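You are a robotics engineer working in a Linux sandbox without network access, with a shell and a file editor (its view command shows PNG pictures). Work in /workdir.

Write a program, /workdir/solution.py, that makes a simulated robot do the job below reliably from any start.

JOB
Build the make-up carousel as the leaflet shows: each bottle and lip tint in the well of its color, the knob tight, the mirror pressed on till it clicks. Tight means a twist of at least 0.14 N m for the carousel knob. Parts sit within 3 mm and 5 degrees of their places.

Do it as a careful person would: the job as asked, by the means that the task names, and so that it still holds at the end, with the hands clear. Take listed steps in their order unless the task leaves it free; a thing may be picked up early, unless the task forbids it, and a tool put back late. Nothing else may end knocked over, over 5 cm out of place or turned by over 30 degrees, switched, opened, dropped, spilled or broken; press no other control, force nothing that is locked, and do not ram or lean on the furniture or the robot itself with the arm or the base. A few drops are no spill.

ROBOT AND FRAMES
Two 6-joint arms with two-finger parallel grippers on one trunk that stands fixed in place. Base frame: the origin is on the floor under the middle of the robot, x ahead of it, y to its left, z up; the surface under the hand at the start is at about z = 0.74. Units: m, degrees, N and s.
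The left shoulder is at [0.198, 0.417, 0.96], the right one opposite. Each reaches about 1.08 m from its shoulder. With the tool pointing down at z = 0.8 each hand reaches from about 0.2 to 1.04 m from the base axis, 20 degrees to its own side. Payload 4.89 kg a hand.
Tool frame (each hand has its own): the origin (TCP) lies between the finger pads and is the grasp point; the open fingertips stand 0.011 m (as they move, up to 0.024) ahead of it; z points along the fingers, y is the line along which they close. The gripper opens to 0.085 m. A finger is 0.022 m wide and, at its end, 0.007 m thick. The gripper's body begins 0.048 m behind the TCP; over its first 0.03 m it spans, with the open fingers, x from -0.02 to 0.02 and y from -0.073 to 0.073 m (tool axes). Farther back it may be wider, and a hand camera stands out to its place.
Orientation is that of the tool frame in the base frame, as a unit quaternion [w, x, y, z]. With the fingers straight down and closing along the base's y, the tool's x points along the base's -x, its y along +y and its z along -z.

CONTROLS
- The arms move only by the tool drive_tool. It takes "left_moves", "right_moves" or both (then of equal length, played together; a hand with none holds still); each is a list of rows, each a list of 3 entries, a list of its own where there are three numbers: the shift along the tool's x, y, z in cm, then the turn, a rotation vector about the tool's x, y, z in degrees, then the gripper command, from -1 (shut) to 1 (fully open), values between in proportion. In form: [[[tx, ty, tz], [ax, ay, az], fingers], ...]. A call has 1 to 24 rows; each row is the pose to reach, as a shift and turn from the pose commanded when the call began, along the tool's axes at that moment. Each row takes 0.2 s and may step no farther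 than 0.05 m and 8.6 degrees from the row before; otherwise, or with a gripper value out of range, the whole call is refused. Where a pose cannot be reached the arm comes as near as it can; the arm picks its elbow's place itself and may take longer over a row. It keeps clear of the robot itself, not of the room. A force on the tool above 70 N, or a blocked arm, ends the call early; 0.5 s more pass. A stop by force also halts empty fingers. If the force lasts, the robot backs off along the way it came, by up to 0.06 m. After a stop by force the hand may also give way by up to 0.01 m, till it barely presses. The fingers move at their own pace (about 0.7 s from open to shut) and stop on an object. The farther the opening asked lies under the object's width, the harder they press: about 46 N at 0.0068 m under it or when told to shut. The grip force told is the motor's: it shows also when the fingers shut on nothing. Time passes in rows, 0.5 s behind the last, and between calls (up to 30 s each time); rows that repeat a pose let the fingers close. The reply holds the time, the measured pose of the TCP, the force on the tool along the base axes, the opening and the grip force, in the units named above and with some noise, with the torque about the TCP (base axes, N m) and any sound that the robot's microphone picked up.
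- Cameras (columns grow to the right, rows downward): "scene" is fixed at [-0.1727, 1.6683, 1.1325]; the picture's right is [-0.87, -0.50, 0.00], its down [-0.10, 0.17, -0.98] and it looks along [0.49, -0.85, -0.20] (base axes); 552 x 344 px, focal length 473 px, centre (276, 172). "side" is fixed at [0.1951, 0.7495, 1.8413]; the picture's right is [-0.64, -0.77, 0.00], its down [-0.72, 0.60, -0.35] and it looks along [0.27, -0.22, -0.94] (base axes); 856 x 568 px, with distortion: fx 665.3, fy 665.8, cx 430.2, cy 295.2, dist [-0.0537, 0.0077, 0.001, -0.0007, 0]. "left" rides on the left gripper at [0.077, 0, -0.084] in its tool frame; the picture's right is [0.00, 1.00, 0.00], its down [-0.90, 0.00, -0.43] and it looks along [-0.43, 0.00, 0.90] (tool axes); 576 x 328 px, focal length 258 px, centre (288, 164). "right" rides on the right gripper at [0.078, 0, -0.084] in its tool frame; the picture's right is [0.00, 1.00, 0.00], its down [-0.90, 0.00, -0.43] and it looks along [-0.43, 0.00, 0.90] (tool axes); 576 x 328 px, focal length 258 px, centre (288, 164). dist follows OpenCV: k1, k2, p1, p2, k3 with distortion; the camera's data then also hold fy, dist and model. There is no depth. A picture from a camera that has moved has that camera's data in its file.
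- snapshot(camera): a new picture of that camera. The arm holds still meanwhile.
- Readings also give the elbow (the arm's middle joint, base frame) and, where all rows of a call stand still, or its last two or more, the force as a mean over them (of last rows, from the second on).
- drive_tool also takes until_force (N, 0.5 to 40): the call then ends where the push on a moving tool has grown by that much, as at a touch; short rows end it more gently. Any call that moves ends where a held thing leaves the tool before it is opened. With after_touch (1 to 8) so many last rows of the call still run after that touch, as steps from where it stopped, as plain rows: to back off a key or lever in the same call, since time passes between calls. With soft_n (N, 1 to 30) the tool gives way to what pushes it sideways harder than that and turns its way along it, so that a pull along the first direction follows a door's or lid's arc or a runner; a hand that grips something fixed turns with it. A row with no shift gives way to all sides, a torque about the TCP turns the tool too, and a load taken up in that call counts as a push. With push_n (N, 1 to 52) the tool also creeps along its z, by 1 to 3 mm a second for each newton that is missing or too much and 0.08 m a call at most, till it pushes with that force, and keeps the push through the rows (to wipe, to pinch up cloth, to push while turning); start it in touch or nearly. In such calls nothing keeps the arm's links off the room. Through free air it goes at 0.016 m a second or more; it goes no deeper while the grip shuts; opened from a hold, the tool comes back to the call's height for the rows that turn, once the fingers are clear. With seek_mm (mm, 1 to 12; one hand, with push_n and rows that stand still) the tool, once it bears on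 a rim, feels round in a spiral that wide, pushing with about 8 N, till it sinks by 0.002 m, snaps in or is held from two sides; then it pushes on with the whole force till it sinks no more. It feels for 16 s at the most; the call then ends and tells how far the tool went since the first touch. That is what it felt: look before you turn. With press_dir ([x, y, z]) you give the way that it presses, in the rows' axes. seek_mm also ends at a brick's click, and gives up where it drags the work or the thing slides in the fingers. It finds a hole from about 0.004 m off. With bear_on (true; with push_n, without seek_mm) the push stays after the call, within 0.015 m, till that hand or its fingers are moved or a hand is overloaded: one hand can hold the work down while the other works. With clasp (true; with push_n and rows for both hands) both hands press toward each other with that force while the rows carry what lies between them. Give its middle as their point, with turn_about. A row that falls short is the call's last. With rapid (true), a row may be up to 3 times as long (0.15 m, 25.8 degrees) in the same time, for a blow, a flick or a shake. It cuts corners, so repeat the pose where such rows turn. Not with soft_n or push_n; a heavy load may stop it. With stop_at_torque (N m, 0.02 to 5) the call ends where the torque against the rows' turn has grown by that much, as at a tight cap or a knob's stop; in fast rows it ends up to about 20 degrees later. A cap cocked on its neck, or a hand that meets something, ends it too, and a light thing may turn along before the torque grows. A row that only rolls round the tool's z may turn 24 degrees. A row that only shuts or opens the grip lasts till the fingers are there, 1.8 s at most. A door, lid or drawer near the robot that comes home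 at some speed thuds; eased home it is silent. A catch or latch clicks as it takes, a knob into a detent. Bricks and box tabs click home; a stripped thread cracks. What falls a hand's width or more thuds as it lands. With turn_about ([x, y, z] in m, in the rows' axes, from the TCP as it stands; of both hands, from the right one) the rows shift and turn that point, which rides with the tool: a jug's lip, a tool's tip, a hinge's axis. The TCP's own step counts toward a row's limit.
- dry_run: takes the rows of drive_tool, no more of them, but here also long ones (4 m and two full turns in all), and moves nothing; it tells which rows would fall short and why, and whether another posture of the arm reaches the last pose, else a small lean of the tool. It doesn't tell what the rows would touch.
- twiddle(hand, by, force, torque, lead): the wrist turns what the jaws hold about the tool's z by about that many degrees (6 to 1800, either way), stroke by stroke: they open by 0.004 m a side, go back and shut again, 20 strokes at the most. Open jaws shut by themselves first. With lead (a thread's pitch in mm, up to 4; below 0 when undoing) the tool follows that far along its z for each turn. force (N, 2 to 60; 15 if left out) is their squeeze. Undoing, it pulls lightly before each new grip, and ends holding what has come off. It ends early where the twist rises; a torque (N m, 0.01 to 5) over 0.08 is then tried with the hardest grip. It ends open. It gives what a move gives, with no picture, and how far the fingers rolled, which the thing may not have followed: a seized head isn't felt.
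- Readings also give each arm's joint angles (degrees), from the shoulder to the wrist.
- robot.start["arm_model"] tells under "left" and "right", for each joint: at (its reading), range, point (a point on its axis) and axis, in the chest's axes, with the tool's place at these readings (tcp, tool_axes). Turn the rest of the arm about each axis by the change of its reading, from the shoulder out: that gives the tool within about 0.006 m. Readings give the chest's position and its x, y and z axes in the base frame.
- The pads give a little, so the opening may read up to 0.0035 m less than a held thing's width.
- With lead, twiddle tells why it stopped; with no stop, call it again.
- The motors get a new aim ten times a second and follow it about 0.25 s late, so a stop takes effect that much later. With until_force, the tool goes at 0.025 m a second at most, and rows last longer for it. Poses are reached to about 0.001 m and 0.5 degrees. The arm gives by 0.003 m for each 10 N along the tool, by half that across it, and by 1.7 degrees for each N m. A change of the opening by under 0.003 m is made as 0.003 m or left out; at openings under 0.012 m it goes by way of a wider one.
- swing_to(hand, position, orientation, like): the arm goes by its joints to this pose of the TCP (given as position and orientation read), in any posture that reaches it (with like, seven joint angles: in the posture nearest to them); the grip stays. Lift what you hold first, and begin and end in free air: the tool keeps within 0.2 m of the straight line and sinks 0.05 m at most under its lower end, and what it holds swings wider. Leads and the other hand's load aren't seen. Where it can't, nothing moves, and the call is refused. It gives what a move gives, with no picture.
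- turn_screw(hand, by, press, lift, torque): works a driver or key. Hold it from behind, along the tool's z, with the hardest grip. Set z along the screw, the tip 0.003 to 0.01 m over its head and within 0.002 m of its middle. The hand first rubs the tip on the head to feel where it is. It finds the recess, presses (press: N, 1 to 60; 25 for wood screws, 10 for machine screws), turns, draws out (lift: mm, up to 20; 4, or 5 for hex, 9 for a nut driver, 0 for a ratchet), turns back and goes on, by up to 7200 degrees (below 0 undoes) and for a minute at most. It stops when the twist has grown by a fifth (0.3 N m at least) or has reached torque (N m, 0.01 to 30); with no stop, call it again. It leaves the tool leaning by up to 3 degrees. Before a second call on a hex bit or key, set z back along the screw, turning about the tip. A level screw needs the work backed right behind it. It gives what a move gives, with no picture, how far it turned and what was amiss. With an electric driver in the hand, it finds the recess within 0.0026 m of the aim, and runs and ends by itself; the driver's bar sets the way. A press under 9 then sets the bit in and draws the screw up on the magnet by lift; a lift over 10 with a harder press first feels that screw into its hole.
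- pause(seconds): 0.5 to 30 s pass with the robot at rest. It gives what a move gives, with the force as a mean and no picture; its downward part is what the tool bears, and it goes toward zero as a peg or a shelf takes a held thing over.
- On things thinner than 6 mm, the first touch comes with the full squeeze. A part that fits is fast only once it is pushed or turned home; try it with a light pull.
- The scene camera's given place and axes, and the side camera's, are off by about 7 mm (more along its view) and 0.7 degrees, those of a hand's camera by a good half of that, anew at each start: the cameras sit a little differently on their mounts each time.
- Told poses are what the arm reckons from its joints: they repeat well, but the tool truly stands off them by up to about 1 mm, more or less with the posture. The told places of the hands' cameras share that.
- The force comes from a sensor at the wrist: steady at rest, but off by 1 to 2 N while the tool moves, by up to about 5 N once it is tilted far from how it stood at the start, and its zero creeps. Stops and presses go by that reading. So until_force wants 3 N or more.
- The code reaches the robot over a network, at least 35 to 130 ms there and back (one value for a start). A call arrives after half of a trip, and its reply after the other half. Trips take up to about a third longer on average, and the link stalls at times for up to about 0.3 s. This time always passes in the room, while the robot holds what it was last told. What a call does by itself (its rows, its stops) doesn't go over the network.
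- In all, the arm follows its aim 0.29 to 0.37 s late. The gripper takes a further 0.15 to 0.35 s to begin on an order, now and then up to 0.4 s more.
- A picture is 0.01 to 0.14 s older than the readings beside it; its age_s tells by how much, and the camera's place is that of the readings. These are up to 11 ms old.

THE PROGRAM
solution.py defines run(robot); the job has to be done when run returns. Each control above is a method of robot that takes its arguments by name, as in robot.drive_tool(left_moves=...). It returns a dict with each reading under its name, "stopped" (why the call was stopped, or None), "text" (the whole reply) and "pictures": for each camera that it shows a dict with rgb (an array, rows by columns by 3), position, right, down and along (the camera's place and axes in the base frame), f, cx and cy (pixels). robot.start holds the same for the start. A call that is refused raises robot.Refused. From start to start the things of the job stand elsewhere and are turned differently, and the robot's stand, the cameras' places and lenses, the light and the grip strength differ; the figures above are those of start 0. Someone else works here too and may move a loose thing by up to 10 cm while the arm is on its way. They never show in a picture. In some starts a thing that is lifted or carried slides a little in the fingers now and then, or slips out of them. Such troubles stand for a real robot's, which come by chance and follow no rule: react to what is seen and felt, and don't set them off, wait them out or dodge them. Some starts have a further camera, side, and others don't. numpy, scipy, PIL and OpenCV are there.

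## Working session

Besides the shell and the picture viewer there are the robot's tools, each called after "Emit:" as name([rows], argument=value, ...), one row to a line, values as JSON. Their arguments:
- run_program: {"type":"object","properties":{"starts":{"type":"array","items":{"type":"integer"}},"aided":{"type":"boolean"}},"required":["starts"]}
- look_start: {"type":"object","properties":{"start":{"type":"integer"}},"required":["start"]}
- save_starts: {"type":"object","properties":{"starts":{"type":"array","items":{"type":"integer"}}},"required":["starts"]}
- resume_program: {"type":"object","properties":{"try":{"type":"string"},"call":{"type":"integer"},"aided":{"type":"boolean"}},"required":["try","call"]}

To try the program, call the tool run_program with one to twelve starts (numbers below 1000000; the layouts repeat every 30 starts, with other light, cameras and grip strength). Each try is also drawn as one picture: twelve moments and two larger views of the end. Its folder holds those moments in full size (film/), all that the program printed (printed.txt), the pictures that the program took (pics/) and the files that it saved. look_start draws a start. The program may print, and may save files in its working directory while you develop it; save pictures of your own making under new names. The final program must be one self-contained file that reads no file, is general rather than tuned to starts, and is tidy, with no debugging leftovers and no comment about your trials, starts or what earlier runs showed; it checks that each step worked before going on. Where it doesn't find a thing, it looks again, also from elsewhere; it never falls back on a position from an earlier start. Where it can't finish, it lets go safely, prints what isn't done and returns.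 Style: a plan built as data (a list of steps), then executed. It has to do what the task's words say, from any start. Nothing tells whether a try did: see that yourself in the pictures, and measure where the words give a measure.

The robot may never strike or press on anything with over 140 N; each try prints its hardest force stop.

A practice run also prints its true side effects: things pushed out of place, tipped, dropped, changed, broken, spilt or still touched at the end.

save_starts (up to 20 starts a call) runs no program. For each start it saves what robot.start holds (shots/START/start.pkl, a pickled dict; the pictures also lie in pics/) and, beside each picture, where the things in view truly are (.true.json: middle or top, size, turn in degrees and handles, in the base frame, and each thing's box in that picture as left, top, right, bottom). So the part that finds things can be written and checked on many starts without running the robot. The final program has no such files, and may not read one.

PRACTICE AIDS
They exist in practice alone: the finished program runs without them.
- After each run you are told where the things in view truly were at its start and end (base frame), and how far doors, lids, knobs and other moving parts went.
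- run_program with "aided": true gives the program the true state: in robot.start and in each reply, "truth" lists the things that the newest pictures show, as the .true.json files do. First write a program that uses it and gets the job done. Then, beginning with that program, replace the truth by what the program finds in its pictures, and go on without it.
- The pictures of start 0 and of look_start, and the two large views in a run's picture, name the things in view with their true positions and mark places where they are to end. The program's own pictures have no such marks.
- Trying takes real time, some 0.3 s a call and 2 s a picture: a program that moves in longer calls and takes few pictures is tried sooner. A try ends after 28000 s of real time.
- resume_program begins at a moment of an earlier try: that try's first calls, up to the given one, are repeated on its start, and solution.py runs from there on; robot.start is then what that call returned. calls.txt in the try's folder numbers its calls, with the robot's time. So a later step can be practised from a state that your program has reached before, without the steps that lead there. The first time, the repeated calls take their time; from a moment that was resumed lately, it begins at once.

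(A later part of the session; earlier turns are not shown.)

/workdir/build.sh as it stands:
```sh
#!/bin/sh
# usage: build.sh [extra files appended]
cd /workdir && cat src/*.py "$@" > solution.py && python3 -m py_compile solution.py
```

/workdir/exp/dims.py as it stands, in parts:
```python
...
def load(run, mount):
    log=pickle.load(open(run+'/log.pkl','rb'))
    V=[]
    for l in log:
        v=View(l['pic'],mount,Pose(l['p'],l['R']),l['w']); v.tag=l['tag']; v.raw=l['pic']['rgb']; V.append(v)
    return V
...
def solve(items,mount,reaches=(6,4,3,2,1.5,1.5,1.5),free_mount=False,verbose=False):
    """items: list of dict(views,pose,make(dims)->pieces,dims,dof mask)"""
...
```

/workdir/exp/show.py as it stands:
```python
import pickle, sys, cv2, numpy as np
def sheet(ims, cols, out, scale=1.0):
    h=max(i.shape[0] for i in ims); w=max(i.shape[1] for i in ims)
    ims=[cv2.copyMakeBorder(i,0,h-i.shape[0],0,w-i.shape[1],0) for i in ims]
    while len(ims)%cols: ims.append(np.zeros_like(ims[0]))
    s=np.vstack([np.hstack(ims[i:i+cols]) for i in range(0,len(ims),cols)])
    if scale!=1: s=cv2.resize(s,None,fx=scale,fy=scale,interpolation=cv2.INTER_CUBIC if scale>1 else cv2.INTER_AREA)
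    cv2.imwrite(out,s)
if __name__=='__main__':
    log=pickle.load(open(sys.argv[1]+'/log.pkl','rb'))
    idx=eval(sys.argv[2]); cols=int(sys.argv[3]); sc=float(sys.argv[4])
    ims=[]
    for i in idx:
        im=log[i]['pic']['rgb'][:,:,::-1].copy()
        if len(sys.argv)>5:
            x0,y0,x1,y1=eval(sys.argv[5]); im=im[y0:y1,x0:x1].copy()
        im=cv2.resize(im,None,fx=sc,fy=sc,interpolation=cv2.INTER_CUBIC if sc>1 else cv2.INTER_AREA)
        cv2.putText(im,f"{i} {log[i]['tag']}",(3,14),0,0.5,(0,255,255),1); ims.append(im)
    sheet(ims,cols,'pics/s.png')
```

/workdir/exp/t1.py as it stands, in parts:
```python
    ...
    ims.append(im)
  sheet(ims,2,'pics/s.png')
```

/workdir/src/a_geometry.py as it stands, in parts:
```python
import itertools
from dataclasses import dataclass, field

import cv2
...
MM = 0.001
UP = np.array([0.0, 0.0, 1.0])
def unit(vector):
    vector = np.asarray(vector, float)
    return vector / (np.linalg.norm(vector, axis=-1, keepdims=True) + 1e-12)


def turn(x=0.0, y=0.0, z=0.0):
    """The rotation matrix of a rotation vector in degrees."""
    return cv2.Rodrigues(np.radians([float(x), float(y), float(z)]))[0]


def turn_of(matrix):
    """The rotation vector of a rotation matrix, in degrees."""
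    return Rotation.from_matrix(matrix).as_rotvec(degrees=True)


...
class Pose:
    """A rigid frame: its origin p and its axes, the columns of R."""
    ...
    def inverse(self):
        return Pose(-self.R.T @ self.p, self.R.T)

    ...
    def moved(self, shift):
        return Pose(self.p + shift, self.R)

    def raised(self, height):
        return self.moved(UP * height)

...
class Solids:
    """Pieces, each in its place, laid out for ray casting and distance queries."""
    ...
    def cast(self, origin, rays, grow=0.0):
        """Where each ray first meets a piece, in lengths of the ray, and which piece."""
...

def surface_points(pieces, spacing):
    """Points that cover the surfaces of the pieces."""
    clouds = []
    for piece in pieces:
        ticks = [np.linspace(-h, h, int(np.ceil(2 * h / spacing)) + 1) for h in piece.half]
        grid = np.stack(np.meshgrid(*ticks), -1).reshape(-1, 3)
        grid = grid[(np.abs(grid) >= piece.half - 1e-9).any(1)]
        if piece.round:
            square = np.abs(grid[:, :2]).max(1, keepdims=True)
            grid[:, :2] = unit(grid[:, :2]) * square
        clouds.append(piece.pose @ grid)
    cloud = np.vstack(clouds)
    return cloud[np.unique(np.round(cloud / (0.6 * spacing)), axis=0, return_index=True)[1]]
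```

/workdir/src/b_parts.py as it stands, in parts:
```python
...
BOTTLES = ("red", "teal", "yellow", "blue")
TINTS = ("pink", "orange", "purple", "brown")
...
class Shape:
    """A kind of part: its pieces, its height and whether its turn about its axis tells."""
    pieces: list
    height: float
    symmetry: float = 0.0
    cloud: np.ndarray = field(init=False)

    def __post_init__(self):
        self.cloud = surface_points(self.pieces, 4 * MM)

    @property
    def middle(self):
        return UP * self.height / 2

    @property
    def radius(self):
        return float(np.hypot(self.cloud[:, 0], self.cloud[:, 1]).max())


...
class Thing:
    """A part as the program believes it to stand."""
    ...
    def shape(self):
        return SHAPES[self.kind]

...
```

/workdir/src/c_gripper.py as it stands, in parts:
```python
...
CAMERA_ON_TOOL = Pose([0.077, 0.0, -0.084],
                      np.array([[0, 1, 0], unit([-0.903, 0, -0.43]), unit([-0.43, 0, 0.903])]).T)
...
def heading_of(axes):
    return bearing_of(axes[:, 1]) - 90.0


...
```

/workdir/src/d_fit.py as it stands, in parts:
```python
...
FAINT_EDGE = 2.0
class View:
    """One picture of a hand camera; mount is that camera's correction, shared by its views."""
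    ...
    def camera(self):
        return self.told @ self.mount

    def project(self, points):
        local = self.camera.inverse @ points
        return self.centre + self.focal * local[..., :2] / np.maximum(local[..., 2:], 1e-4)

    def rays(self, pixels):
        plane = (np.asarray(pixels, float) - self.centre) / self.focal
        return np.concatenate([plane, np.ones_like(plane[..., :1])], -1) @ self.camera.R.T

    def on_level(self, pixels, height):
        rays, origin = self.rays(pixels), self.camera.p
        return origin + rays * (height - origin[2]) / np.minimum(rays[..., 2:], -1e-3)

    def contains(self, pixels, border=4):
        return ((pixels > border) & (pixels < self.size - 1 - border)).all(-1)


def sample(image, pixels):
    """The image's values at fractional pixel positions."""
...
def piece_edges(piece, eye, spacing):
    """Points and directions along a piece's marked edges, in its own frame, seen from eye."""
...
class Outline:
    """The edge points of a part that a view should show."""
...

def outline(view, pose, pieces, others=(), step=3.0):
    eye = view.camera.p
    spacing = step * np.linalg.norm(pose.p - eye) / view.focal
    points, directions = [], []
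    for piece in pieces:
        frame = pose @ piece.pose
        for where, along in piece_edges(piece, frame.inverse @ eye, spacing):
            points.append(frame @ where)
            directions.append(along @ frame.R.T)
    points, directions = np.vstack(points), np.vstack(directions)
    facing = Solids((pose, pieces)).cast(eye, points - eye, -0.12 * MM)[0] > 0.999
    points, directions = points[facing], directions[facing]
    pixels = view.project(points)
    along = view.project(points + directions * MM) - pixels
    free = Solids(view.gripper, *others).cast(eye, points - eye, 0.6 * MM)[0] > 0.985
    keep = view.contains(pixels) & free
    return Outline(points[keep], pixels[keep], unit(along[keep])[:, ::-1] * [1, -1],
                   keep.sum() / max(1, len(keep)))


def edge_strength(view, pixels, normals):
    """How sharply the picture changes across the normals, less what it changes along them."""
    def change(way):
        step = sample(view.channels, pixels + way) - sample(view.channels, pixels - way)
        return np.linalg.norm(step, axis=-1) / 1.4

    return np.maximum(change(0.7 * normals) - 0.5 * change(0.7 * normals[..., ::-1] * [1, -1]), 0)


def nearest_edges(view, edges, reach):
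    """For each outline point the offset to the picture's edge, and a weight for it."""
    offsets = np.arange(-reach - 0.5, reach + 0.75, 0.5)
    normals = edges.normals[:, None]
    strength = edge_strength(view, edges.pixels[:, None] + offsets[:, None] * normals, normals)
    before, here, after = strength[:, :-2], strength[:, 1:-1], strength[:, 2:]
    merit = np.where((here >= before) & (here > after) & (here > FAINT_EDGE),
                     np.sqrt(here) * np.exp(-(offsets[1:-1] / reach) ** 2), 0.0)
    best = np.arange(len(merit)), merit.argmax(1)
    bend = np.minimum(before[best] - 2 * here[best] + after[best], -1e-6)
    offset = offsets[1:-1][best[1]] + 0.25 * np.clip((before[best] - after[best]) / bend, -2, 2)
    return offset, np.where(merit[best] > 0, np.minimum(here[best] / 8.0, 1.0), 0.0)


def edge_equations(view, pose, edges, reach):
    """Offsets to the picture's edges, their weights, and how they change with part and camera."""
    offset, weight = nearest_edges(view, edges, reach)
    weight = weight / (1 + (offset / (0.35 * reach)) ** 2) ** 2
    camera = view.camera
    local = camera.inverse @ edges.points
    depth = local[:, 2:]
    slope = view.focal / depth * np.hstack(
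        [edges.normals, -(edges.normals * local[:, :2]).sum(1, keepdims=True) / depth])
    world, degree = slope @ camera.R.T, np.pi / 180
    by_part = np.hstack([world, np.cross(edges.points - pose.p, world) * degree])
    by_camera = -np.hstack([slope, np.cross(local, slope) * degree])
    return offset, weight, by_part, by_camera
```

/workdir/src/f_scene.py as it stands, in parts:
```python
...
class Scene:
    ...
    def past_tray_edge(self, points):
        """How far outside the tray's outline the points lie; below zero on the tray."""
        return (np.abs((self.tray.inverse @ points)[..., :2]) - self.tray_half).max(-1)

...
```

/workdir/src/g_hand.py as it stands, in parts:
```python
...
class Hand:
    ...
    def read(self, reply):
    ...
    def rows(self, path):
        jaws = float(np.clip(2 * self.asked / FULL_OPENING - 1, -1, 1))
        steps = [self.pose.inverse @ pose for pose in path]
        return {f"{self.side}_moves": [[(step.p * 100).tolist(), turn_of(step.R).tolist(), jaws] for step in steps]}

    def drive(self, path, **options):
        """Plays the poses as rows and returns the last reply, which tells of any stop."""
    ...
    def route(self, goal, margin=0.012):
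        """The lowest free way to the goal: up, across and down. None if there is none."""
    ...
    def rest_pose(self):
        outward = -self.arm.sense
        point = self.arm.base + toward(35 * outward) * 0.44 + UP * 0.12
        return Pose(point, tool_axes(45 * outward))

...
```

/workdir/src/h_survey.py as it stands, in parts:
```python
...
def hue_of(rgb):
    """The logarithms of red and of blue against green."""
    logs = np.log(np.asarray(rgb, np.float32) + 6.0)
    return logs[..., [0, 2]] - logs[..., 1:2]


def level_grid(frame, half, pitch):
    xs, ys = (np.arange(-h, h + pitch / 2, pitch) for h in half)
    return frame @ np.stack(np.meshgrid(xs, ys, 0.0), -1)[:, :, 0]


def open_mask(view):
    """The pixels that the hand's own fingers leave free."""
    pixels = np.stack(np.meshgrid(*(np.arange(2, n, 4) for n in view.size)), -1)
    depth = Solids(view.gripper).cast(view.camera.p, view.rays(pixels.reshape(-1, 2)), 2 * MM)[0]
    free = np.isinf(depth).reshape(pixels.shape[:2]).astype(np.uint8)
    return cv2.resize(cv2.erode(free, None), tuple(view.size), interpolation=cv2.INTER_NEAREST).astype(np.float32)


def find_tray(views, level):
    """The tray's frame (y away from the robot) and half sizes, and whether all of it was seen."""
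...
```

View /workdir/runs/008_start7/film.png

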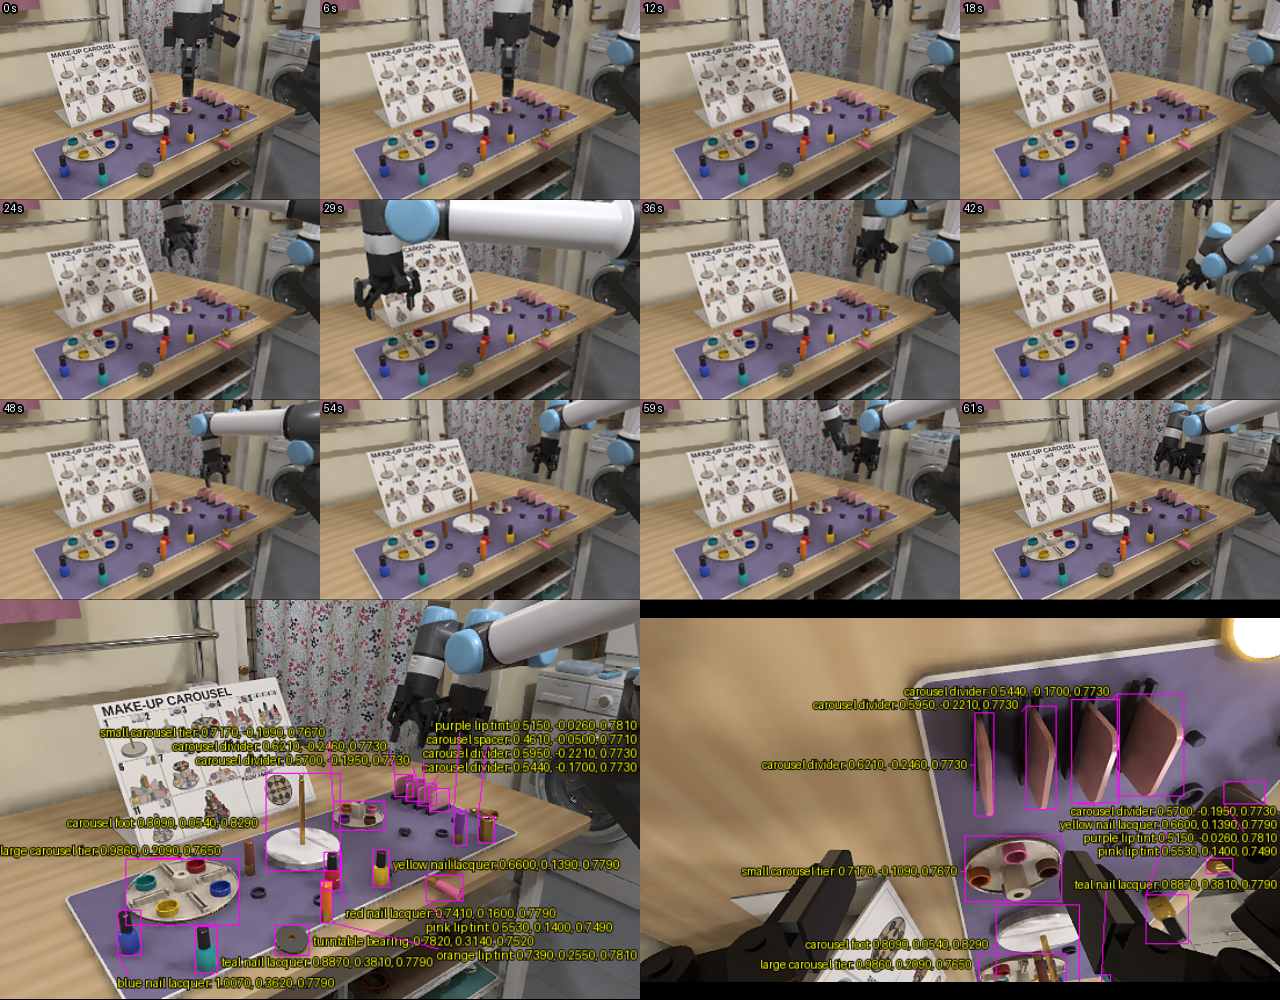

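```bash
cd /workdir && cat > exp/lib.py <<'EOF'
import pickle,sys,glob,json,time
for f in sorted(glob.glob('/workdir/src/*.py')): exec(compile(open(f).read(),f,'exec'))
from show import sheet
class FakeRobot:
    class Refused(Exception): pass
    def __init__(s,n): s.start=pickle.load(open(f'/workdir/shots/{n%30}/start.pkl','rb'))
def truth(s): return json.load(open(f'/workdir/shots/{s%30}/pics/000_scene.true.json'))['things']
def runlog(s): return pickle.load(open(sorted(glob.glob(f'/workdir/runs/0*_start{s}/log.pkl'))[-1],'rb'))
def views_of(log,mounts=None):
    mounts=mounts or {'left':Pose(),'right':Pose()}; V=[]
    for l in log:
        v=View(l['pic'],mounts[l['cam']],Pose(l['p'],l['R']),l['w']); v.tag=l['tag']; v.cam=l['cam']; v.raw=l['pic']['rgb']; V.append(v)
    return V
EOF
cat > exp/q.py <<'EOF'
from lib import *
s=2; log=runlog(s); V=views_of(log); sc=Scene()
sc.tray,sc.tray_half,_=find_tray(V[:4],sc.level)
L=Hand(FakeRobot(s),'left',sc)
l=[x for x in log if x['cam']=='left'][-1]; L.pose=Pose(l['p'],l['R'])
print(L.pose.p,heading_of(L.pose.R),L.arm.solve(L.pose)[0].round(),L.rest_pose().p,L.arm.solve(L.rest_pose()))
p=L.route(L.rest_pose()); print(p and len(p))
for q in p[::3]: print(q.p.round(3),L.arm.solve(q)[0].round())
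EOF
python3 exp/q.py
```

```text
[ 0.5108 -0.2756  0.8955] -157.15895090887372 [  51.   51.   53.  107.  100. -107.] [0.4204269  0.67247363 1.08      ] (array([-52.73081946,  -9.29888637, 107.72111818,  98.42223181,
        90.        ,  -7.73081946]), array([[0.16663711, 0.3389549 , 0.96      ],
       [0.12505117, 0.2843046 , 1.37941501],
       [0.01841406, 0.3654497 , 1.37941501],
       [0.25323375, 0.6740388 , 1.322     ],
       [0.35987086, 0.5928937 , 1.322     ],
       [0.4204269 , 0.67247363, 1.322     ]]))
39
[ 0.525 -0.257  0.899] [  49.   50.   54.  107.  100. -105.]
[ 0.564 -0.198  0.908] [  44.   47.   59.  107.   99. -100.]
[ 0.597 -0.139  0.917] [ 39.  43.  63. 107.  99. -95.]
[ 0.624 -0.079  0.926] [ 34.  40.  67. 107.  98. -90.]
[ 0.645 -0.019  0.935] [ 29.  37.  71. 107.  98. -84.]
[0.66  0.04  0.945] [ 24.  34.  75. 107.  97. -79.]
[0.673 0.138 0.96 ] [ 16.  29.  80. 107.  96. -71.]
[0.672 0.248 0.979] [  5.  23.  86. 106.  95. -61.]
[0.654 0.351 0.997] [ -5.  17.  91. 105.  93. -51.]
[0.621 0.444 1.015] [-15.  11.  96. 104.  92. -41.]
[0.575 0.526 1.034] [-26.   6. 100. 103.  91. -31.]
[0.519 0.595 1.052] [-36.  -0. 103. 102.  91. -22.]
[0.455 0.65  1.071] [-47.  -6. 106. 100.  90. -12.]
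```

```bash
cd /workdir && cat > exp/e5.py <<'EOF'
import pickle
def run(robot):
    print(list(robot.start.keys()))
    st=pickle.load(open('/workdir/shots/7/start.pkl','rb'))
    robot.start.setdefault('arm_model',st['arm_model'])
    sc=Scene(); sc.tray=Pose(); L=Hand(robot,'left',sc)
    path=L.route(L.rest_pose())
    for n in (12,24):
        picks = np.unique(np.linspace(0, len(path) - 1, n).round().astype(int))
        print(robot.dry_run(**L.rows([path[i] for i in picks]))['text'][:600])
    print(L.drive(path)['text'][:300])
EOF
./build.sh exp/e5.py
```

```text
(no output)
```

Emit:
resume_program(try="008_start7", call=60, aided=true)

```text
start 7: the program ran to its end; ended at 66 s after 4 calls; force stops 0; side effects: none; picture: runs/009_start7/film.png
truly, at the start (base frame, m): carousel foot middle [0.809, 0.054, 0.829], turned -135.0 degrees; turntable bearing middle [0.782, 0.314, 0.752], turned -51.0 degrees; large carousel tier middle [0.986, 0.209, 0.765], turned -135.0 degrees; carousel divider middle [0.544, -0.17, 0.773], turned -135.0 degrees; carousel divider middle [0.57, -0.195, 0.773], turned -135.0 degrees; carousel divider middle [0.595, -0.221, 0.773], turned -135.0 degrees; carousel divider middle [0.621, -0.246, 0.773], turned -135.0 degrees; red nail lacquer middle [0.741, 0.16, 0.779], turned -92.0 degrees; teal nail lacquer middle [0.887, 0.381, 0.779], turned 5.0 degrees; yellow nail lacquer middle [0.66, 0.139, 0.779], turned 19.0 degrees; blue nail lacquer middle [1.007, 0.362, 0.779], turned 64.0 degrees; carousel spacer middle [0.461, -0.05, 0.771], turned -48.0 degrees; small carousel tier middle [0.717, -0.109, 0.767], turned -135.0 degrees; pink lip tint middle [0.553, 0.14, 0.749], turned 47.0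 degrees; orange lip tint middle [0.739, 0.255, 0.781], turned 127.0 degrees; purple lip tint middle [0.515, -0.026, 0.781], turned -169.0 degrees
truly, at the end (base frame, m): carousel foot middle [0.809, 0.054, 0.829], turned -135.0 degrees; turntable bearing middle [0.782, 0.314, 0.752], turned -51.0 degrees; large carousel tier middle [0.986, 0.209, 0.765], turned -135.0 degrees; carousel divider middle [0.544, -0.17, 0.773], turned -135.0 degrees; carousel divider middle [0.57, -0.195, 0.773], turned -135.0 degrees; carousel divider middle [0.595, -0.221, 0.773], turned -135.0 degrees; carousel divider middle [0.621, -0.246, 0.773], turned -135.0 degrees; red nail lacquer middle [0.741, 0.16, 0.779], turned -92.0 degrees; teal nail lacquer middle [0.887, 0.381, 0.779], turned 5.0 degrees; yellow nail lacquer middle [0.66, 0.139, 0.779], turned 19.0 degrees; blue nail lacquer middle [1.007, 0.362, 0.779], turned 64.0 degrees; carousel spacer middle [0.461, -0.05, 0.771], turned -48.0 degrees; small carousel tier middle [0.717, -0.109, 0.767], turned -135.0 degrees; pink lip tint middle [0.553, 0.14, 0.749], turned 47.0 degrees; orange lip tint middle [0.739, 0.255, 0.781], turned 127.0 degrees; purple lip tint middle [0.515, -0.026, 0.781], turned -169.0 degrees
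['stopped', 'text', 'time_s', 'left_position', 'left_orientation', 'left_contact_force', 'left_ft_torque', 'left_width', 'left_grip_force', 'left_joint angles', 'left_elbow', 'right_position', 'right_orientation', 'right_contact_force', 'right_ft_torque', 'right_width', 'right_grip_force', 'right_joint angles', 'right_elbow', "right joints allow a turn about the tool's z of", 'chest position', 'chest axes', 'truth', 'pictures', 'arm_model']
left hand would fall short: row 12 (row 12: joint 6 at its end (1 is at the shoulder); short by 0.036 m and 187.0 degrees; another posture of the arm reaches the last pose)
left hand would fall short: row 23 (row 23: joint 6 at its end (1 is at the shoulder); short by 0.029 m and 190.0 degrees; another posture of the arm reaches the last pose)
time_s: 66.2
left_position: [0.4206, 0.6721, 1.0809]
left_orientation: [-0.001, -0.383, 0.924, 0.001]
left_contact_force: [0.8, 0.1, -0.2]
left_ft_torque: [0.0, 0.13, 0.02]
left_width: 0.0851
left_grip_force: 0.0
left_joint angles: [-52.7, -9.3, 0.0, 107.6, 98.2, 90.1, -7.6]
left_elbow: [0.0241, 0.3
```

```bash
cd /workdir && ls runs/008_start7/pics | head -8; ls runs/008_start7/pics | wc -l; f=$(ls runs/008_start7/pics/*left.json | sed -n 3p); cat $f | tr -d ' \n' | cut -c1-700
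```

```text
000_left.json
000_left.png
000_right.json
000_right.png
000_scene.json
000_scene.png
000_side.json
000_side.png
46
{"position":[0.4972,0.0004,1.3037],"right":[0.004,1.0,0.003],"down":[0.9955,-0.0043,0.0957],"along":[0.0957,0.0026,-0.9955],"f":257.5,"cx":288.0,"cy":164.0,"age_s":0.049}
```

```bash
cd /workdir && cat >> exp/lib.py <<'EOF'
def pic_log(run):
    out=[]
    for f in sorted(glob.glob(run+'/pics/*.png')):
        n,cam=f.split('/')[-1][:-4].split('_')
        if n=='000' or cam not in('left','right'): continue
        pic=json.load(open(f[:-4]+'.json')); pic['rgb']=cv2.imread(f)[:,:,::-1].copy()
        ax=Rotation.from_matrix(np.array([pic['right'],pic['down'],pic['along']]).T).as_matrix()
        tool=Pose(pic['position'],ax)@CAMERA_ON_TOOL.inverse
        out.append(dict(cam=cam,pic=pic,p=tool.p,R=tool.R,w=0.085,tag=''))
    return out
def survey_log(s):
    run=sorted(glob.glob(f'/workdir/runs/00[78]_start{s}'))[-1]; L=pic_log(run)
    k=0
    for l in L:
        if l['pic']['position'][2]>1.22: l['tag']='wide'
        else: l['tag']='survey' if k<8 else 'calib'; k+=1
    return L
STARTS=[0,2,4,5,6,7,8,9,10,12,13,15,16,17,25]
def scene_of(V):
    sc=Scene(); sc.tray,sc.tray_half,_=find_tray([v for v in V if v.tag=='wide'],sc.level); return sc
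def ortho(V,frame,half,pitch,z=0.0):
    g=level_grid(frame.raised(z),half,pitch); acc=np.zeros(g.shape); W=np.zeros(g.shape[:2])
    for v in V:
        px=v.project(g); w=v.contains(px)*(sample(open_mask(v),px)>0.99)*unit(v.camera.p-g)[...,2]**60+1e-30
        b=w>W; acc[b]=sample(v.raw.astype(np.float32),px)[b]; W[b]=w[b]
    return acc[::-1,:,::-1].astype(np.uint8).copy()
EOF
cat > exp/q.py <<'EOF'
from lib import *
ims=[]
for s in STARTS:
    L=survey_log(s); V=views_of(L); sc=scene_of(V)
    im=ortho([v for v in V if v.tag=='survey'],sc.tray.moved(-0.03*sc.tray.R[:,1]),(0.44,0.21),0.0014)
    cv2.putText(im,str(s),(3,18),0,0.7,(0,255,255),2); ims.append(im)
sheet(ims,3,'pics/s.png')
a=runlog(2)[5]['pic']; b=survey_log(2)[5]['pic']; print(a['position'],b['position'],np.abs(a['rgb'].astype(int)-b['rgb']).max())
EOF
python3 exp/q.py
```

```text
[ 0.6149 -0.0425  1.0925] [0.6149, -0.0425, 1.0925] 0
```

View /workdir/pics/s.png

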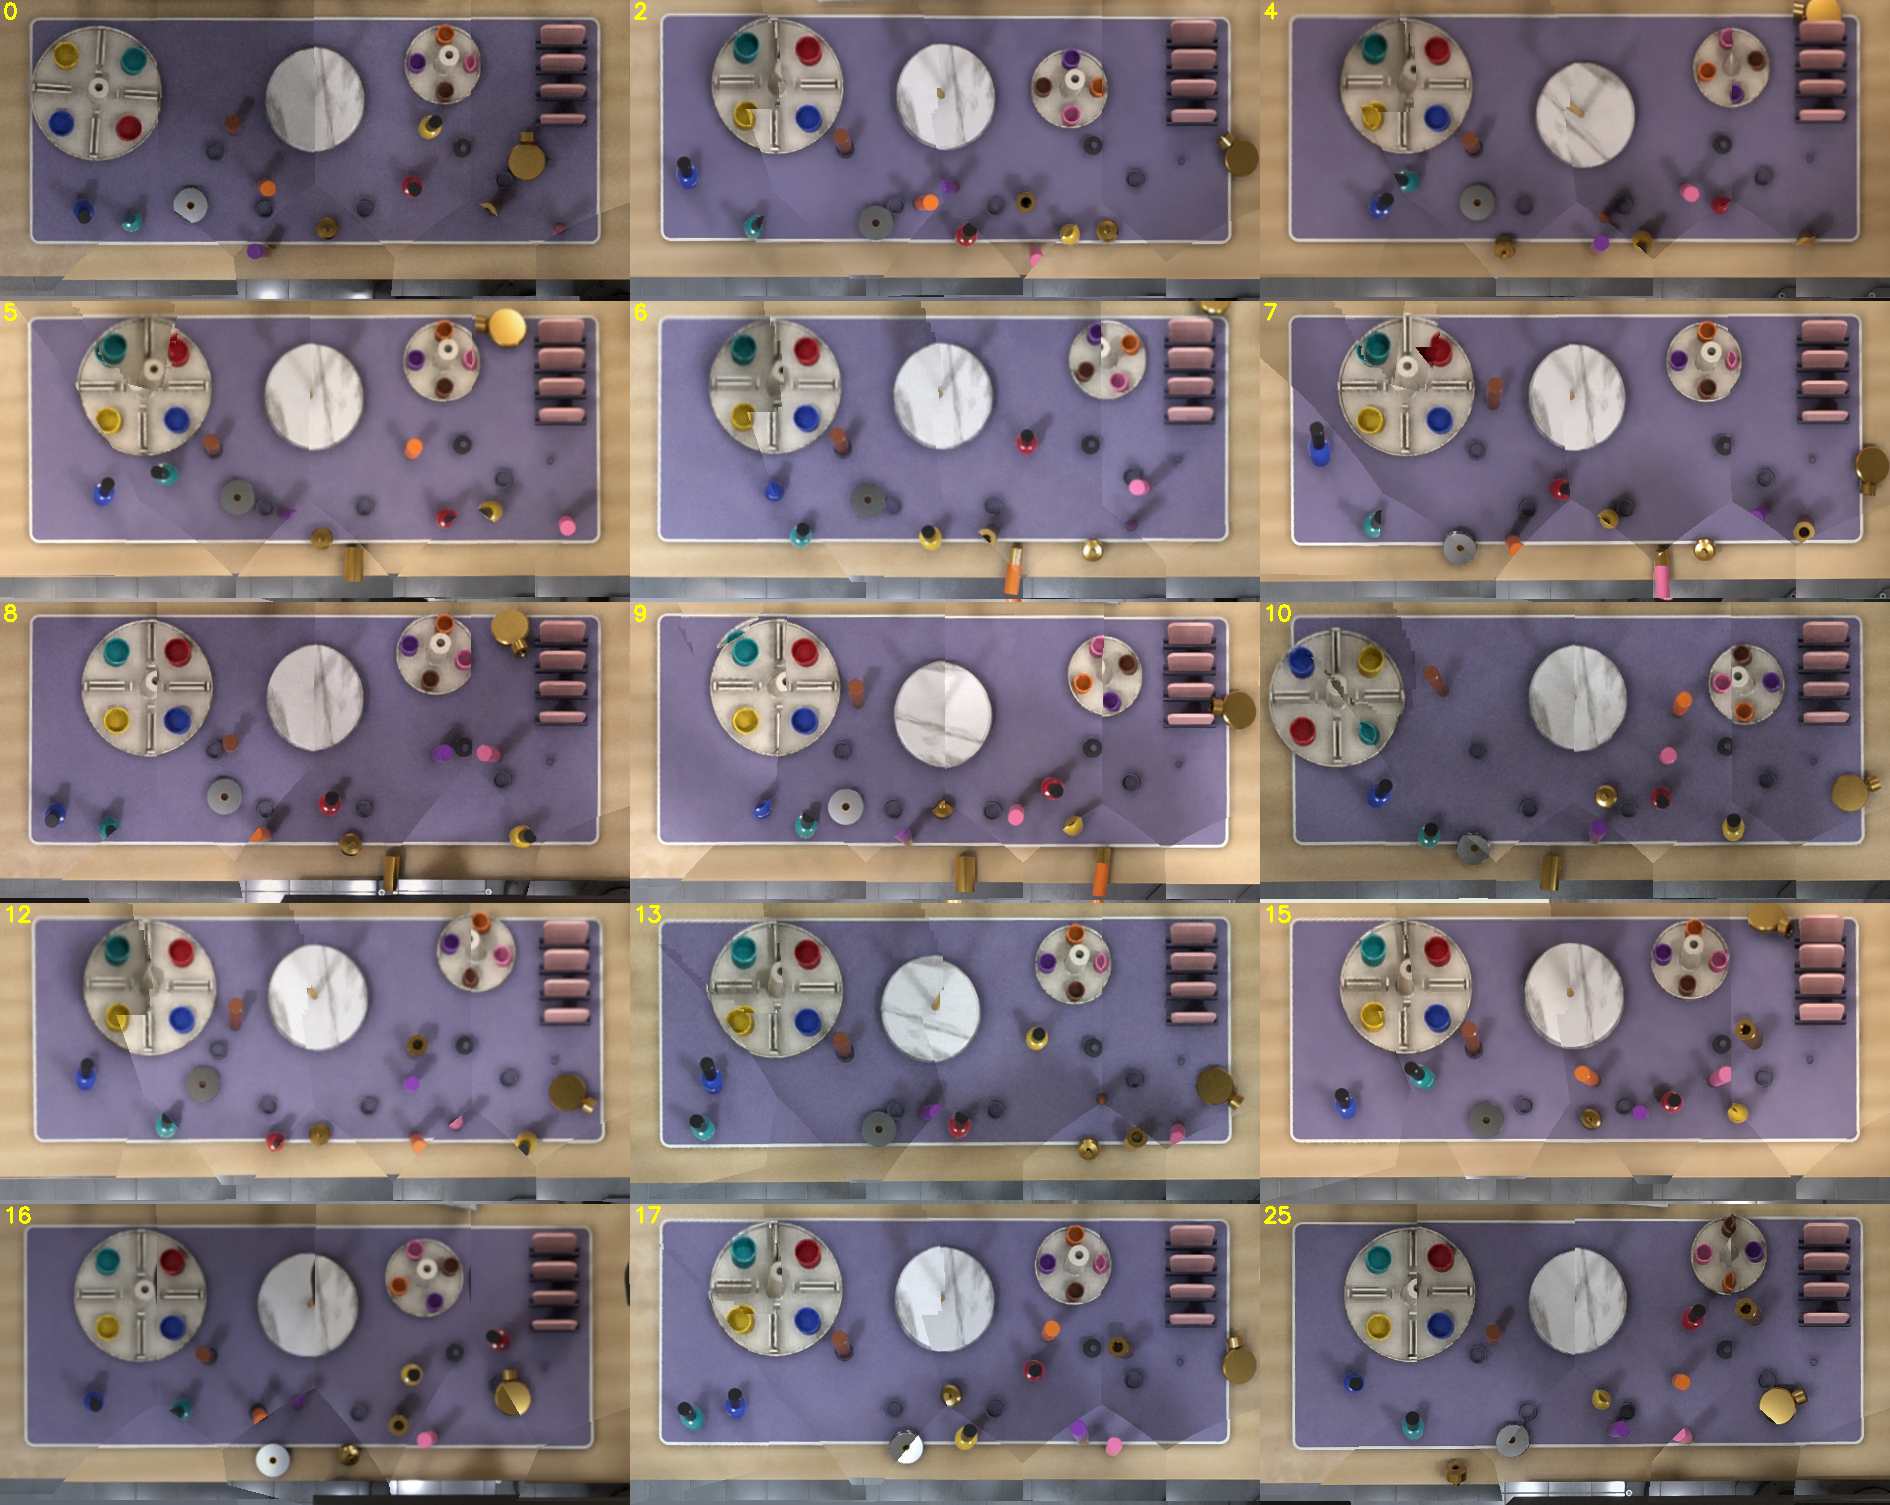

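```bash
cd /workdir && python3 - <<'EOF'
import re
s=open('src/d_fit.py').read()
i=s.index('def edge_equations')
s=s[:i]+'''def edge_support(strength):
    return np.clip((strength - 0.5 * FAINT_EDGE) / (2.5 * FAINT_EDGE), 0.0, 1.0)


def best_shift(view, edges, reach):
    """The shift in pixels that lays the whole outline best on the picture's edges."""
    ticks = np.arange(-reach, reach + 0.5)
    shifts = np.stack(np.meshgrid(ticks, ticks), -1).reshape(-1, 2)
    some = slice(None, None, 1 + len(edges.pixels) // 150)
    strength = edge_strength(view, edges.pixels[some] + shifts[:, None], edges.normals[None, some])
    merit = (edge_support(strength) + np.sqrt(strength) / 8).mean(1)
    return shifts[(merit * (1 - 0.1 * (shifts ** 2).sum(1) / reach ** 2)).argmax()]


def edge_equations(view, pose, edges, reach, shift):
    """Offsets to the picture's edges, their weights, and how they change with part and camera."""
    offset, weight = nearest_edges(view, edges.pixels + shift, edges.normals, reach)
    weight = weight / (1 + (offset / (0.35 * reach)) ** 2) ** 2
    camera = view.camera
    local = camera.inverse @ edges.points
    depth = local[:, 2:]
    slope = view.focal / depth * np.hstack(
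        [edges.normals, -(edges.normals * local[:, :2]).sum(1, keepdims=True) / depth])
    world, degree = slope @ camera.R.T, np.pi / 180
    by_part = np.hstack([world, np.cross(edges.points - pose.p, world) * degree])
    by_camera = -np.hstack([slope, np.cross(local, slope) * degree])
    return offset + edges.normals @ shift, weight, by_part, by_camera


class Tie:
    """How far a part may lie off a pose: in mm along and in degrees about a frame's axes."""

    def __init__(self, pose, shifts, turns, frame=None):
        frame = frame or Pose(pose.p)
        lever = np.cross(np.eye(3), frame.p - pose.p).T * np.pi / 180
        change = np.block([[frame.R.T, frame.R.T @ lever], [np.zeros((3, 3)), frame.R.T]])
        change /= np.append(np.multiply(shifts, MM), turns)[:, None]
        self.pose, self.stiffness = Pose(pose.p, pose.R), change.T @ change

    def pull(self, pose):
        return self.stiffness @ np.append(self.pose.p - pose.p, turn_of(self.pose.R @ pose.R.T))


def fit(things, ties, views, others=(), search=0, reaches=(3, 2, 1.5, 1.5), mount_tie=None):
    """Moves the things, and with a tie for it the camera's mount, till their edges fit the views.

    With search, two rounds first look that many pixels around for each outline as a whole.
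    """
    mount, size = views[0].mount, 6 * len(things) + 6
    for wide, reach in [(search, 2.5), (search // 2, 2.5)][:2 * bool(search)] + [(0, r) for r in reaches]:
        normal, right = np.zeros((size, size)), np.zeros(size)
        for index, (thing, tie) in enumerate(zip(things, ties)):
            own = np.arange(6) + 6 * index
            both = np.append(own, np.arange(size - 6, size))
            normal[np.ix_(own, own)] += tie.stiffness
            right[own] += tie.pull(thing.pose)
            around = [other.placed for other in [*things, *others] if other is not thing]
            for view in views:
                edges = outline(view, thing, around)
                if len(edges.points) < 10 or (wide and edges.share < 0.5):
                    continue
                shift = best_shift(view, edges, wide) if wide else np.zeros(2)
                offset, weight, *slopes = edge_equations(view, thing.pose, edges, reach, shift)
                slopes = np.hstack(slopes)
                normal[np.ix_(both, both)] += slopes.T @ (slopes * weight[:, None])
                right[both] += slopes.T @ (weight * offset)
        if mount_tie:
            normal[-6:, -6:] += mount_tie.stiffness
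            right[-6:] += mount_tie.pull(mount)
            steps = np.linalg.solve(normal, right).reshape(-1, 6)
            corrected = mount @ Pose(steps[-1, :3], turn(*steps[-1, 3:]))
            mount.p, mount.R = corrected.p, corrected.R
        else:
            steps = np.linalg.solve(normal[:-6, :-6], right[:-6]).reshape(-1, 6)
        for thing, step in zip(things, steps):
            thing.pose = Pose(thing.pose.p + step[:3], turn(*step[3:]) @ thing.pose.R)


'''
s=s.replace('''def nearest_edges(view, edges, reach):''','def nearest_edges(view, pixels, normals, reach):')
s=s.replace('''    normals = edges.normals[:, None]
    strength = edge_strength(view, edges.pixels[:, None] + offsets[:, None] * normals, normals)
''','''    normals = normals[:, None]
    strength = edge_strength(view, pixels[:, None] + offsets[:, None] * normals, normals)
''')
i=s.index('def outline'); j=s.index('def edge_strength')
s=s[:i]+'''def in_the_way(view, thing, others):
    """The gripper and those of the other placed parts that may hide some of the thing."""
    eye, middle = view.camera.p, thing.middle
    line = middle - eye
    near = [view.gripper]
    for pose, pieces in others:
        along = np.clip((pose.p - eye) @ line / (line @ line), 0.0, 1.0)
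        if np.linalg.norm(eye + along * line - pose.p) < thing.shape.extent + extent_of(pieces):
            near.append((pose, pieces))
    return Solids(*near)


def outline(view, thing, others=(), step=3.0):
    eye, pose = view.camera.p, thing.pose
    distance = np.linalg.norm(thing.middle - eye)
    if not view.contains(view.project(thing.middle), -view.focal * thing.shape.extent / distance):
        return Outline(np.zeros((0, 3)), np.zeros((0, 2)), np.zeros((0, 2)), 0.0)
    points, directions = [], []
    for piece in thing.shape.pieces:
        frame = pose @ piece.pose
        for where, along in piece_edges(piece, frame.inverse @ eye, step * distance / view.focal):
            points.append(frame @ where)
            directions.append(along @ frame.R.T)
    points, directions = np.vstack(points), np.vstack(directions)
    facing = Solids(thing.placed).cast(eye, points - eye, -0.12 * MM)[0] > 0.999
    points, directions = points[facing], directions[facing]
    pixels = view.project(points)
    along = view.project(points + directions * MM) - pixels
    free = in_the_way(view, thing, others).cast(eye, points - eye, 0.6 * MM)[0] > 0.985
    keep = view.contains(pixels) & free
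    return Outline(points[keep], pixels[keep], unit(along[keep])[:, ::-1] * [1, -1],
                   keep.sum() / max(1, len(keep)))


'''+s[j:]
open('src/d_fit.py','w').write(s)
s=open('src/a_geometry.py').read()
s=s.replace('''def surface_points(''','''def extent_of(pieces):
    """A radius about their frame's origin that holds all the pieces."""
    return max(math.hypot(*piece.pose.p) + math.hypot(*piece.half[piece.round:]) for piece in pieces)


def surface_points(''').replace('import itertools\n','import itertools\nimport math\n')
open('src/a_geometry.py','w').write(s)
s=open('src/b_parts.py').read()
s=s.replace('''    cloud: np.ndarray = field(init=False)

    def __post_init__(self):
        self.cloud = surface_points(self.pieces, 4 * MM)

    @property
    def middle(self):
        return UP * self.height / 2

    @property
    def radius(self):
        return float(np.hypot(self.cloud[:, 0], self.cloud[:, 1]).max())
''','''
    def __post_init__(self):
        self.cloud = surface_points(self.pieces, 4 * MM)
        self.middle = UP * self.height / 2
        self.radius = float(np.hypot(self.cloud[:, 0], self.cloud[:, 1]).max())
        self.extent = float(np.linalg.norm(self.cloud - self.middle, axis=1).max())
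''')
open('src/b_parts.py','w').write(s)
EOF
cat >> exp/lib.py <<'EOF'
NAMES={'carousel foot':'foot','turntable bearing':'bearing','large carousel tier':'large tier','carousel divider':'divider','carousel spacer':'spacer','small carousel tier':'small tier'}
def kind_of(n): return NAMES.get(n) or n.split()[0]+(' bottle' if 'lacquer' in n else ' tint')
def true_things(T,upright=True):
    out=[]
    for t in T:
        k=kind_of(t['name'])
        if upright and t['tilt']>2: continue
        out.append(Thing(k,Pose([*t['centre'][:2],t['foot_top_z'][0]],turn(z=t['yaw']))))
    return out
def overlay(v,things,S=2,colour=(0,255,0)):
    im=cv2.resize(v.raw[:,:,::-1],None,fx=S,fy=S,interpolation=cv2.INTER_CUBIC)
    for t in things:
        e=outline(v,t,[o.placed for o in things if o is not t])
        for p in (e.pixels+0.5)*S-0.5: cv2.circle(im,(int(p[0]*16),int(p[1]*16)),12,colour,-1,cv2.LINE_AA,4)
    return im
EOF
cat > exp/q.py <<'EOF'
from lib import *
out={}
for s in STARTS:
    t0=time.time(); M={'left':Pose(),'right':Pose()}
    V=views_of(survey_log(s),M); T=true_things(truth(s)); P0=[t.pose for t in T]
    big=[t for t in T if t.kind in('foot','large tier','small tier','divider')]; rest=[t for t in T if t not in big]
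    VL=[v for v in V if v.cam=='left' and v.tag!='wide']
    fit(big,[Tie(t.pose,(5,5,1),(.1,.1,5)) for t in big],VL,rest,search=10,mount_tie=Tie(Pose(),[4]*3,[.5]*3))
    m1=(M['left'].p.copy(),turn_of(M['left'].R))
    fit(T,[Tie(t.pose,(5,5,1),(.1,.1,5)) for t in T],VL,search=0,reaches=(2,1.5,1.5),mount_tie=Tie(Pose(),[4]*3,[.5]*3))
    d=np.array([t.pose.p-p.p for t,p in zip(T,P0)])*1000
    print(s,'%.0fs'%(time.time()-t0),(m1[0]*1000).round(1),m1[1].round(2),'->',((M['left'].p-m1[0])*1000).round(2),(turn_of(M['left'].R)-m1[1]).round(2),'err',d.mean(0).round(1),d.std(0).round(1))
    out[s]=(M['left'].p,M['left'].R,[(t.kind,t.pose.p,t.pose.R) for t in T])
pickle.dump(out,open('pics/cal.pkl','wb'))
EOF
python3 exp/q.py
```

```text
0 2s [ 2.9 -2.7 -2.1] [ 0.31  0.02 -0.18] -> [ 0.21  0.18 -0.79] [ 0.05 -0.06 -0.01] err [ 0.9  0.7 -0.3] [0.5 0.4 0.5]
2 2s [-1.6 -2.2 -4.5] [ 0.38 -0.22  0.25] -> [ 0.07 -0.04  0.14] [-0.01 -0.02  0.02] err [0.3 0.1 0.2] [0.4 0.3 0.3]
4 2s [-0.6 -0.2 -0.1] [-0.19 -0.06 -0.1 ] -> [-0.05 -0.1   0.11] [-0.02  0.    0.01] err [-0.1 -0.  -0.3] [0.3 0.3 0.3]
5 2s [ 1.1  1.2 -0.9] [ 0.13 -0.05  0.44] -> [-0.07  0.05 -0.13] [ 0.02 -0.01  0.  ] err [0.8 0.4 0. ] [0.3 0.3 0.3]
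6 2s [-0.6 -4.3 -3.5] [-0.21  0.22 -0.2 ] -> [ 0.03 -0.03 -0.12] [-0.   -0.   -0.01] err [ 0.4  0.6 -0.2] [0.4 0.3 0.3]
7 2s [ 0.2 -2.4  1.5] [ 0.02 -0.35 -0.1 ] -> [-0.02 -0.04  0.05] [-0. -0.  0.] err [0.7 0.2 0. ] [0.3 0.3 0.3]
8 1s [-5.4  0.7  5.8] [-0.42  0.22 -0.19] -> [ 0.07  0.   -0.13] [-0.01 -0.02  0.01] err [-0.8 -0.1 -0.1] [0.3 0.5 0.4]
9 2s [-0.3 -3.3  5.5] [-0.41  0.05  0.43] -> [ 0.02 -0.01 -0.01] [-0.   -0.01  0.01] err [ 0.6  1.  -0. ] [0.4 0.4 0.2]
10 2s [ 0.2 -0.9  0.9] [ 0.27 -0.43  0.42] -> [ 0.04 -0.04  0.13] [-0.01 -0.01  0.01] err [ 0.   0.5 -0.6] [0.3 0.3 0.3]
12 2s [ 3.5 -0.  -7. ] [ 0.22 -0.73  0.25] -> [-0.09  0.04 -0.13] [ 0.02  0.01 -0.  ] err [ 0.8 -0.6  0.2] [0.3 0.3 0.2]
13 2s [ 1.  -1.5 -1.8] [ 0.1  -0.2  -0.18] -> [ 0.01 -0.2  -0.05] [-0.03 -0.01  0.01] err [0.4 0.4 0.5] [0.3 0.3 0.3]
15 2s [-1.8  1.1 -3.4] [-0.12 -0.14  0.12] -> [-0.02 -0.02  0.  ] [ 0.    0.01 -0.01] err [-0.3 -0.1 -0.3] [0.3 0.3 0.3]
16 2s [-6.   1.4 -8.7] [0.28 0.41 0.19] -> [ 0.15  0.14 -0.35] [ 0.03 -0.03  0.01] err [ 0.1 -0.2 -0.3] [0.5 0.2 0.6]
17 2s [-3.6 -0.7 -4.4] [ 0.11  0.07 -0.28] -> [ 0.08 -0.02  0.04] [-0.01 -0.01  0.01] err [0.1 0.5 0.2] [0.3 0.3 0.2]
25 2s [-1.  -1.6  0.7] [-0.23 -0.31 -0.61] -> [-0.    0.06 -0.09] [0.01 0.01 0.01] err [-0.5 -0.1 -0.3] [0.1 0.1 0.3]
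```

```bash
cd /workdir && cat >> exp/lib.py <<'EOF'
def calibrated(s):
    p,R,T=pickle.load(open('/workdir/pics/cal.pkl','rb'))[s]
    V=views_of(survey_log(s),{'left':Pose(p,R),'right':Pose()})
    return V,[Thing(k,Pose(a,b)) for k,a,b in T]
EOF
cat > exp/q.py <<'EOF'
from lib import *
from collections import defaultdict
D=defaultdict(list)
for s in STARTS:
    V,T=calibrated(s); sc=scene_of(V); S=Solids(*[t.placed for t in T]); row=[]
    for v in V:
        if v.cam!='left' or v.tag=='wide': continue
        px=np.stack(np.meshgrid(np.arange(2,574,3),np.arange(2,326,3)),-1).reshape(-1,2)
        px=px[sample(open_mask(v),px)>0.99]; r=v.rays(px)
        d0,i0=S.cast(v.camera.p,r,-1.2*MM); d1,i1=S.cast(v.camera.p,r,1.2*MM)
        rgb=sample(v.rgb,px); F=np.c_[hue_of(rgb),np.log(rgb.mean(1)+6)]
        g=v.on_level(px,0.748); e=sc.past_tray_edge(g); loc=sc.tray.inverse@g
        tray=np.isinf(d1)&(e<-0.012); ref=np.median(F[tray],0); row.append(ref); F=F-ref
        D['tray'].append(F[tray][::20]); D['wood'].append(F[np.isinf(d1)&(e>0.01)&(e<0.04)&(loc[:,1]<0.1)][::5])
        for k,p in enumerate(S.pieces):
            if p.paint and p.half.min()>1e-3:
                nm=p.paint+('W' if p.paint in BOTTLES+TINTS and p.half[2]<0.008 and p.half[0]>0.0116 else '')
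                D[nm].append(F[np.isfinite(d0)&(i0==k)&(i1==k)])
    row=np.array(row); print(s,row.mean(0).round(2),row.std(0).round(3),end=' | ')
print()
D={k:np.vstack(v) for k,v in D.items()}; pickle.dump(D,open('pics/col.pkl','wb'))
for k,F in D.items(): print('%8s %6d'%(k,len(F)),*[np.percentile(F[:,i],[5,50,95]).round(2) for i in range(3)])
cols={'tray':(255,100,160),'wood':(120,180,220),'red':(0,0,255),'teal':(180,180,0),'yellow':(0,255,255),'blue':(255,0,0),'pink':(200,150,255),'orange':(0,128,255),'purple':(255,0,180),'gold':(0,200,0),'rose':(130,130,200),'black':(90,90,90),'steel':(255,255,255),'cream':(180,255,180),'brownW':(20,60,120),'marble':(200,200,200)}
ims=[np.zeros((600,600,3),np.uint8) for _ in range(2)]
for k,c in cols.items():
    F=D[k][np.random.choice(len(D[k]),900)]
    for f in F:
        cv2.circle(ims[0],(int(270+f[0]*150),int(200-f[1]*150)),1,c,-1); cv2.circle(ims[1],(int(400+f[1]*150),int(230-f[2]*150)),1,c,-1)
sheet(ims,2,'pics/s.png')
EOF
python3 exp/q.py
```

```text
0 [0.08 0.23 4.51] [0.009 0.006 0.086] | 2 [0.09 0.25 4.69] [0.007 0.011 0.08 ] | 4 [0.14 0.2  4.54] [0.004 0.007 0.039] | 5 [0.11 0.19 4.79] [0.003 0.006 0.07 ] | 6 [0.06 0.25 4.85] [0.004 0.004 0.059] | 7 [0.1  0.22 4.75] [0.003 0.006 0.053] | 8 [0.12 0.23 4.65] [0.01  0.015 0.119] | 9 [0.1  0.23 4.79] [0.004 0.007 0.065] | 10 [0.07 0.22 4.5 ] [0.005 0.01  0.06 ] | 12 [0.08 0.23 4.84] [0.004 0.004 0.065] | 13 [0.03 0.24 4.67] [0.004 0.006 0.069] | 15 [0.11 0.21 4.74] [0.003 0.006 0.06 ] | 16 [0.06 0.25 4.58] [0.01  0.01  0.073] | 17 [0.04 0.27 4.71] [0.003 0.004 0.062] | 25 [0.07 0.24 4.55] [0.006 0.008 0.077] | 
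    tray  61919 [-0.02 -0.    0.04] [-0.07 -0.    0.03] [-0.56  0.    0.19]
    wood  59258 [0.03 0.06 0.12] [-0.56 -0.47 -0.39] [-0.06  0.33  0.53]
  marble  99152 [-0.07 -0.06 -0.01] [-0.27 -0.24 -0.2 ] [-0.19  0.56  0.75]
    gold  15012 [0.1  0.21 0.27] [-0.95 -0.59 -0.3 ] [-0.84 -0.47  0.22]
   steel   7782 [-0.09 -0.05 -0.01] [-0.35 -0.28 -0.18] [-0.49 -0.21  0.53]
   cream 125444 [-0.04 -0.02  0.05] [-0.39 -0.32 -0.28] [-0.25  0.31  0.56]
    redW   4058 [0.54 1.27 1.86] [-0.3  -0.12  0.09] [-1.33 -0.68 -0.2 ]
   tealW   3274 [-1.92 -1.25 -0.53] [-0.3  -0.21 -0.18] [-1.11 -0.49 -0.07]
 yellowW   4309 [0.08 0.13 0.22] [-2.21 -1.51 -0.99] [-0.65 -0.13  0.23]
   blueW   4723 [-0.6  -0.4  -0.14] [0.21 0.58 0.81] [-1.27 -0.55 -0.16]
    rose  49930 [0.17 0.24 0.28] [-0.28 -0.23 -0.18] [-0.51 -0.07  0.43]
     red   4806 [0.46 1.01 1.28] [-0.27 -0.05  0.09] [-0.93 -0.53 -0.06]
   black  12172 [-0.11 -0.02  0.15] [-0.37 -0.18  0.04] [-1.36 -0.99 -0.4 ]
    teal   2963 [-1.18 -0.84 -0.38] [-0.26 -0.19 -0.13] [-0.73 -0.32  0.18]
  yellow   5451 [0.08 0.14 0.19] [-1.46 -1.18 -0.73] [-0.5  -0.12  0.28]
    blue   3205 [-0.39 -0.25 -0.1 ] [0.16 0.47 0.58] [-0.82 -0.41  0.01]
   pinkW   4625 [0.44 0.63 0.86] [-0.06  0.09  0.19] [-0.82 -0.23  0.29]
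 orangeW   3599 [0.42 0.63 0.87] [-1.47 -0.97 -0.62] [-1.11 -0.49  0.08]
 purpleW   4327 [0.27 0.48 0.77] [0.18 0.56 0.89] [-1.3  -0.6  -0.05]
  brownW   4560 [0.21 0.38 0.58] [-0.66 -0.48 -0.36] [-1.59 -0.85 -0.27]
    pink   7717 [0.42 0.6  0.67] [-0.05  0.05  0.12] [-0.31  0.02  0.52]
  orange   5070 [0.45 0.59 0.66] [-1.17 -0.9  -0.51] [-0.47 -0.1   0.28]
  purple   7348 [0.28 0.53 0.62] [0.23 0.54 0.66] [-0.71 -0.33  0.17]
```

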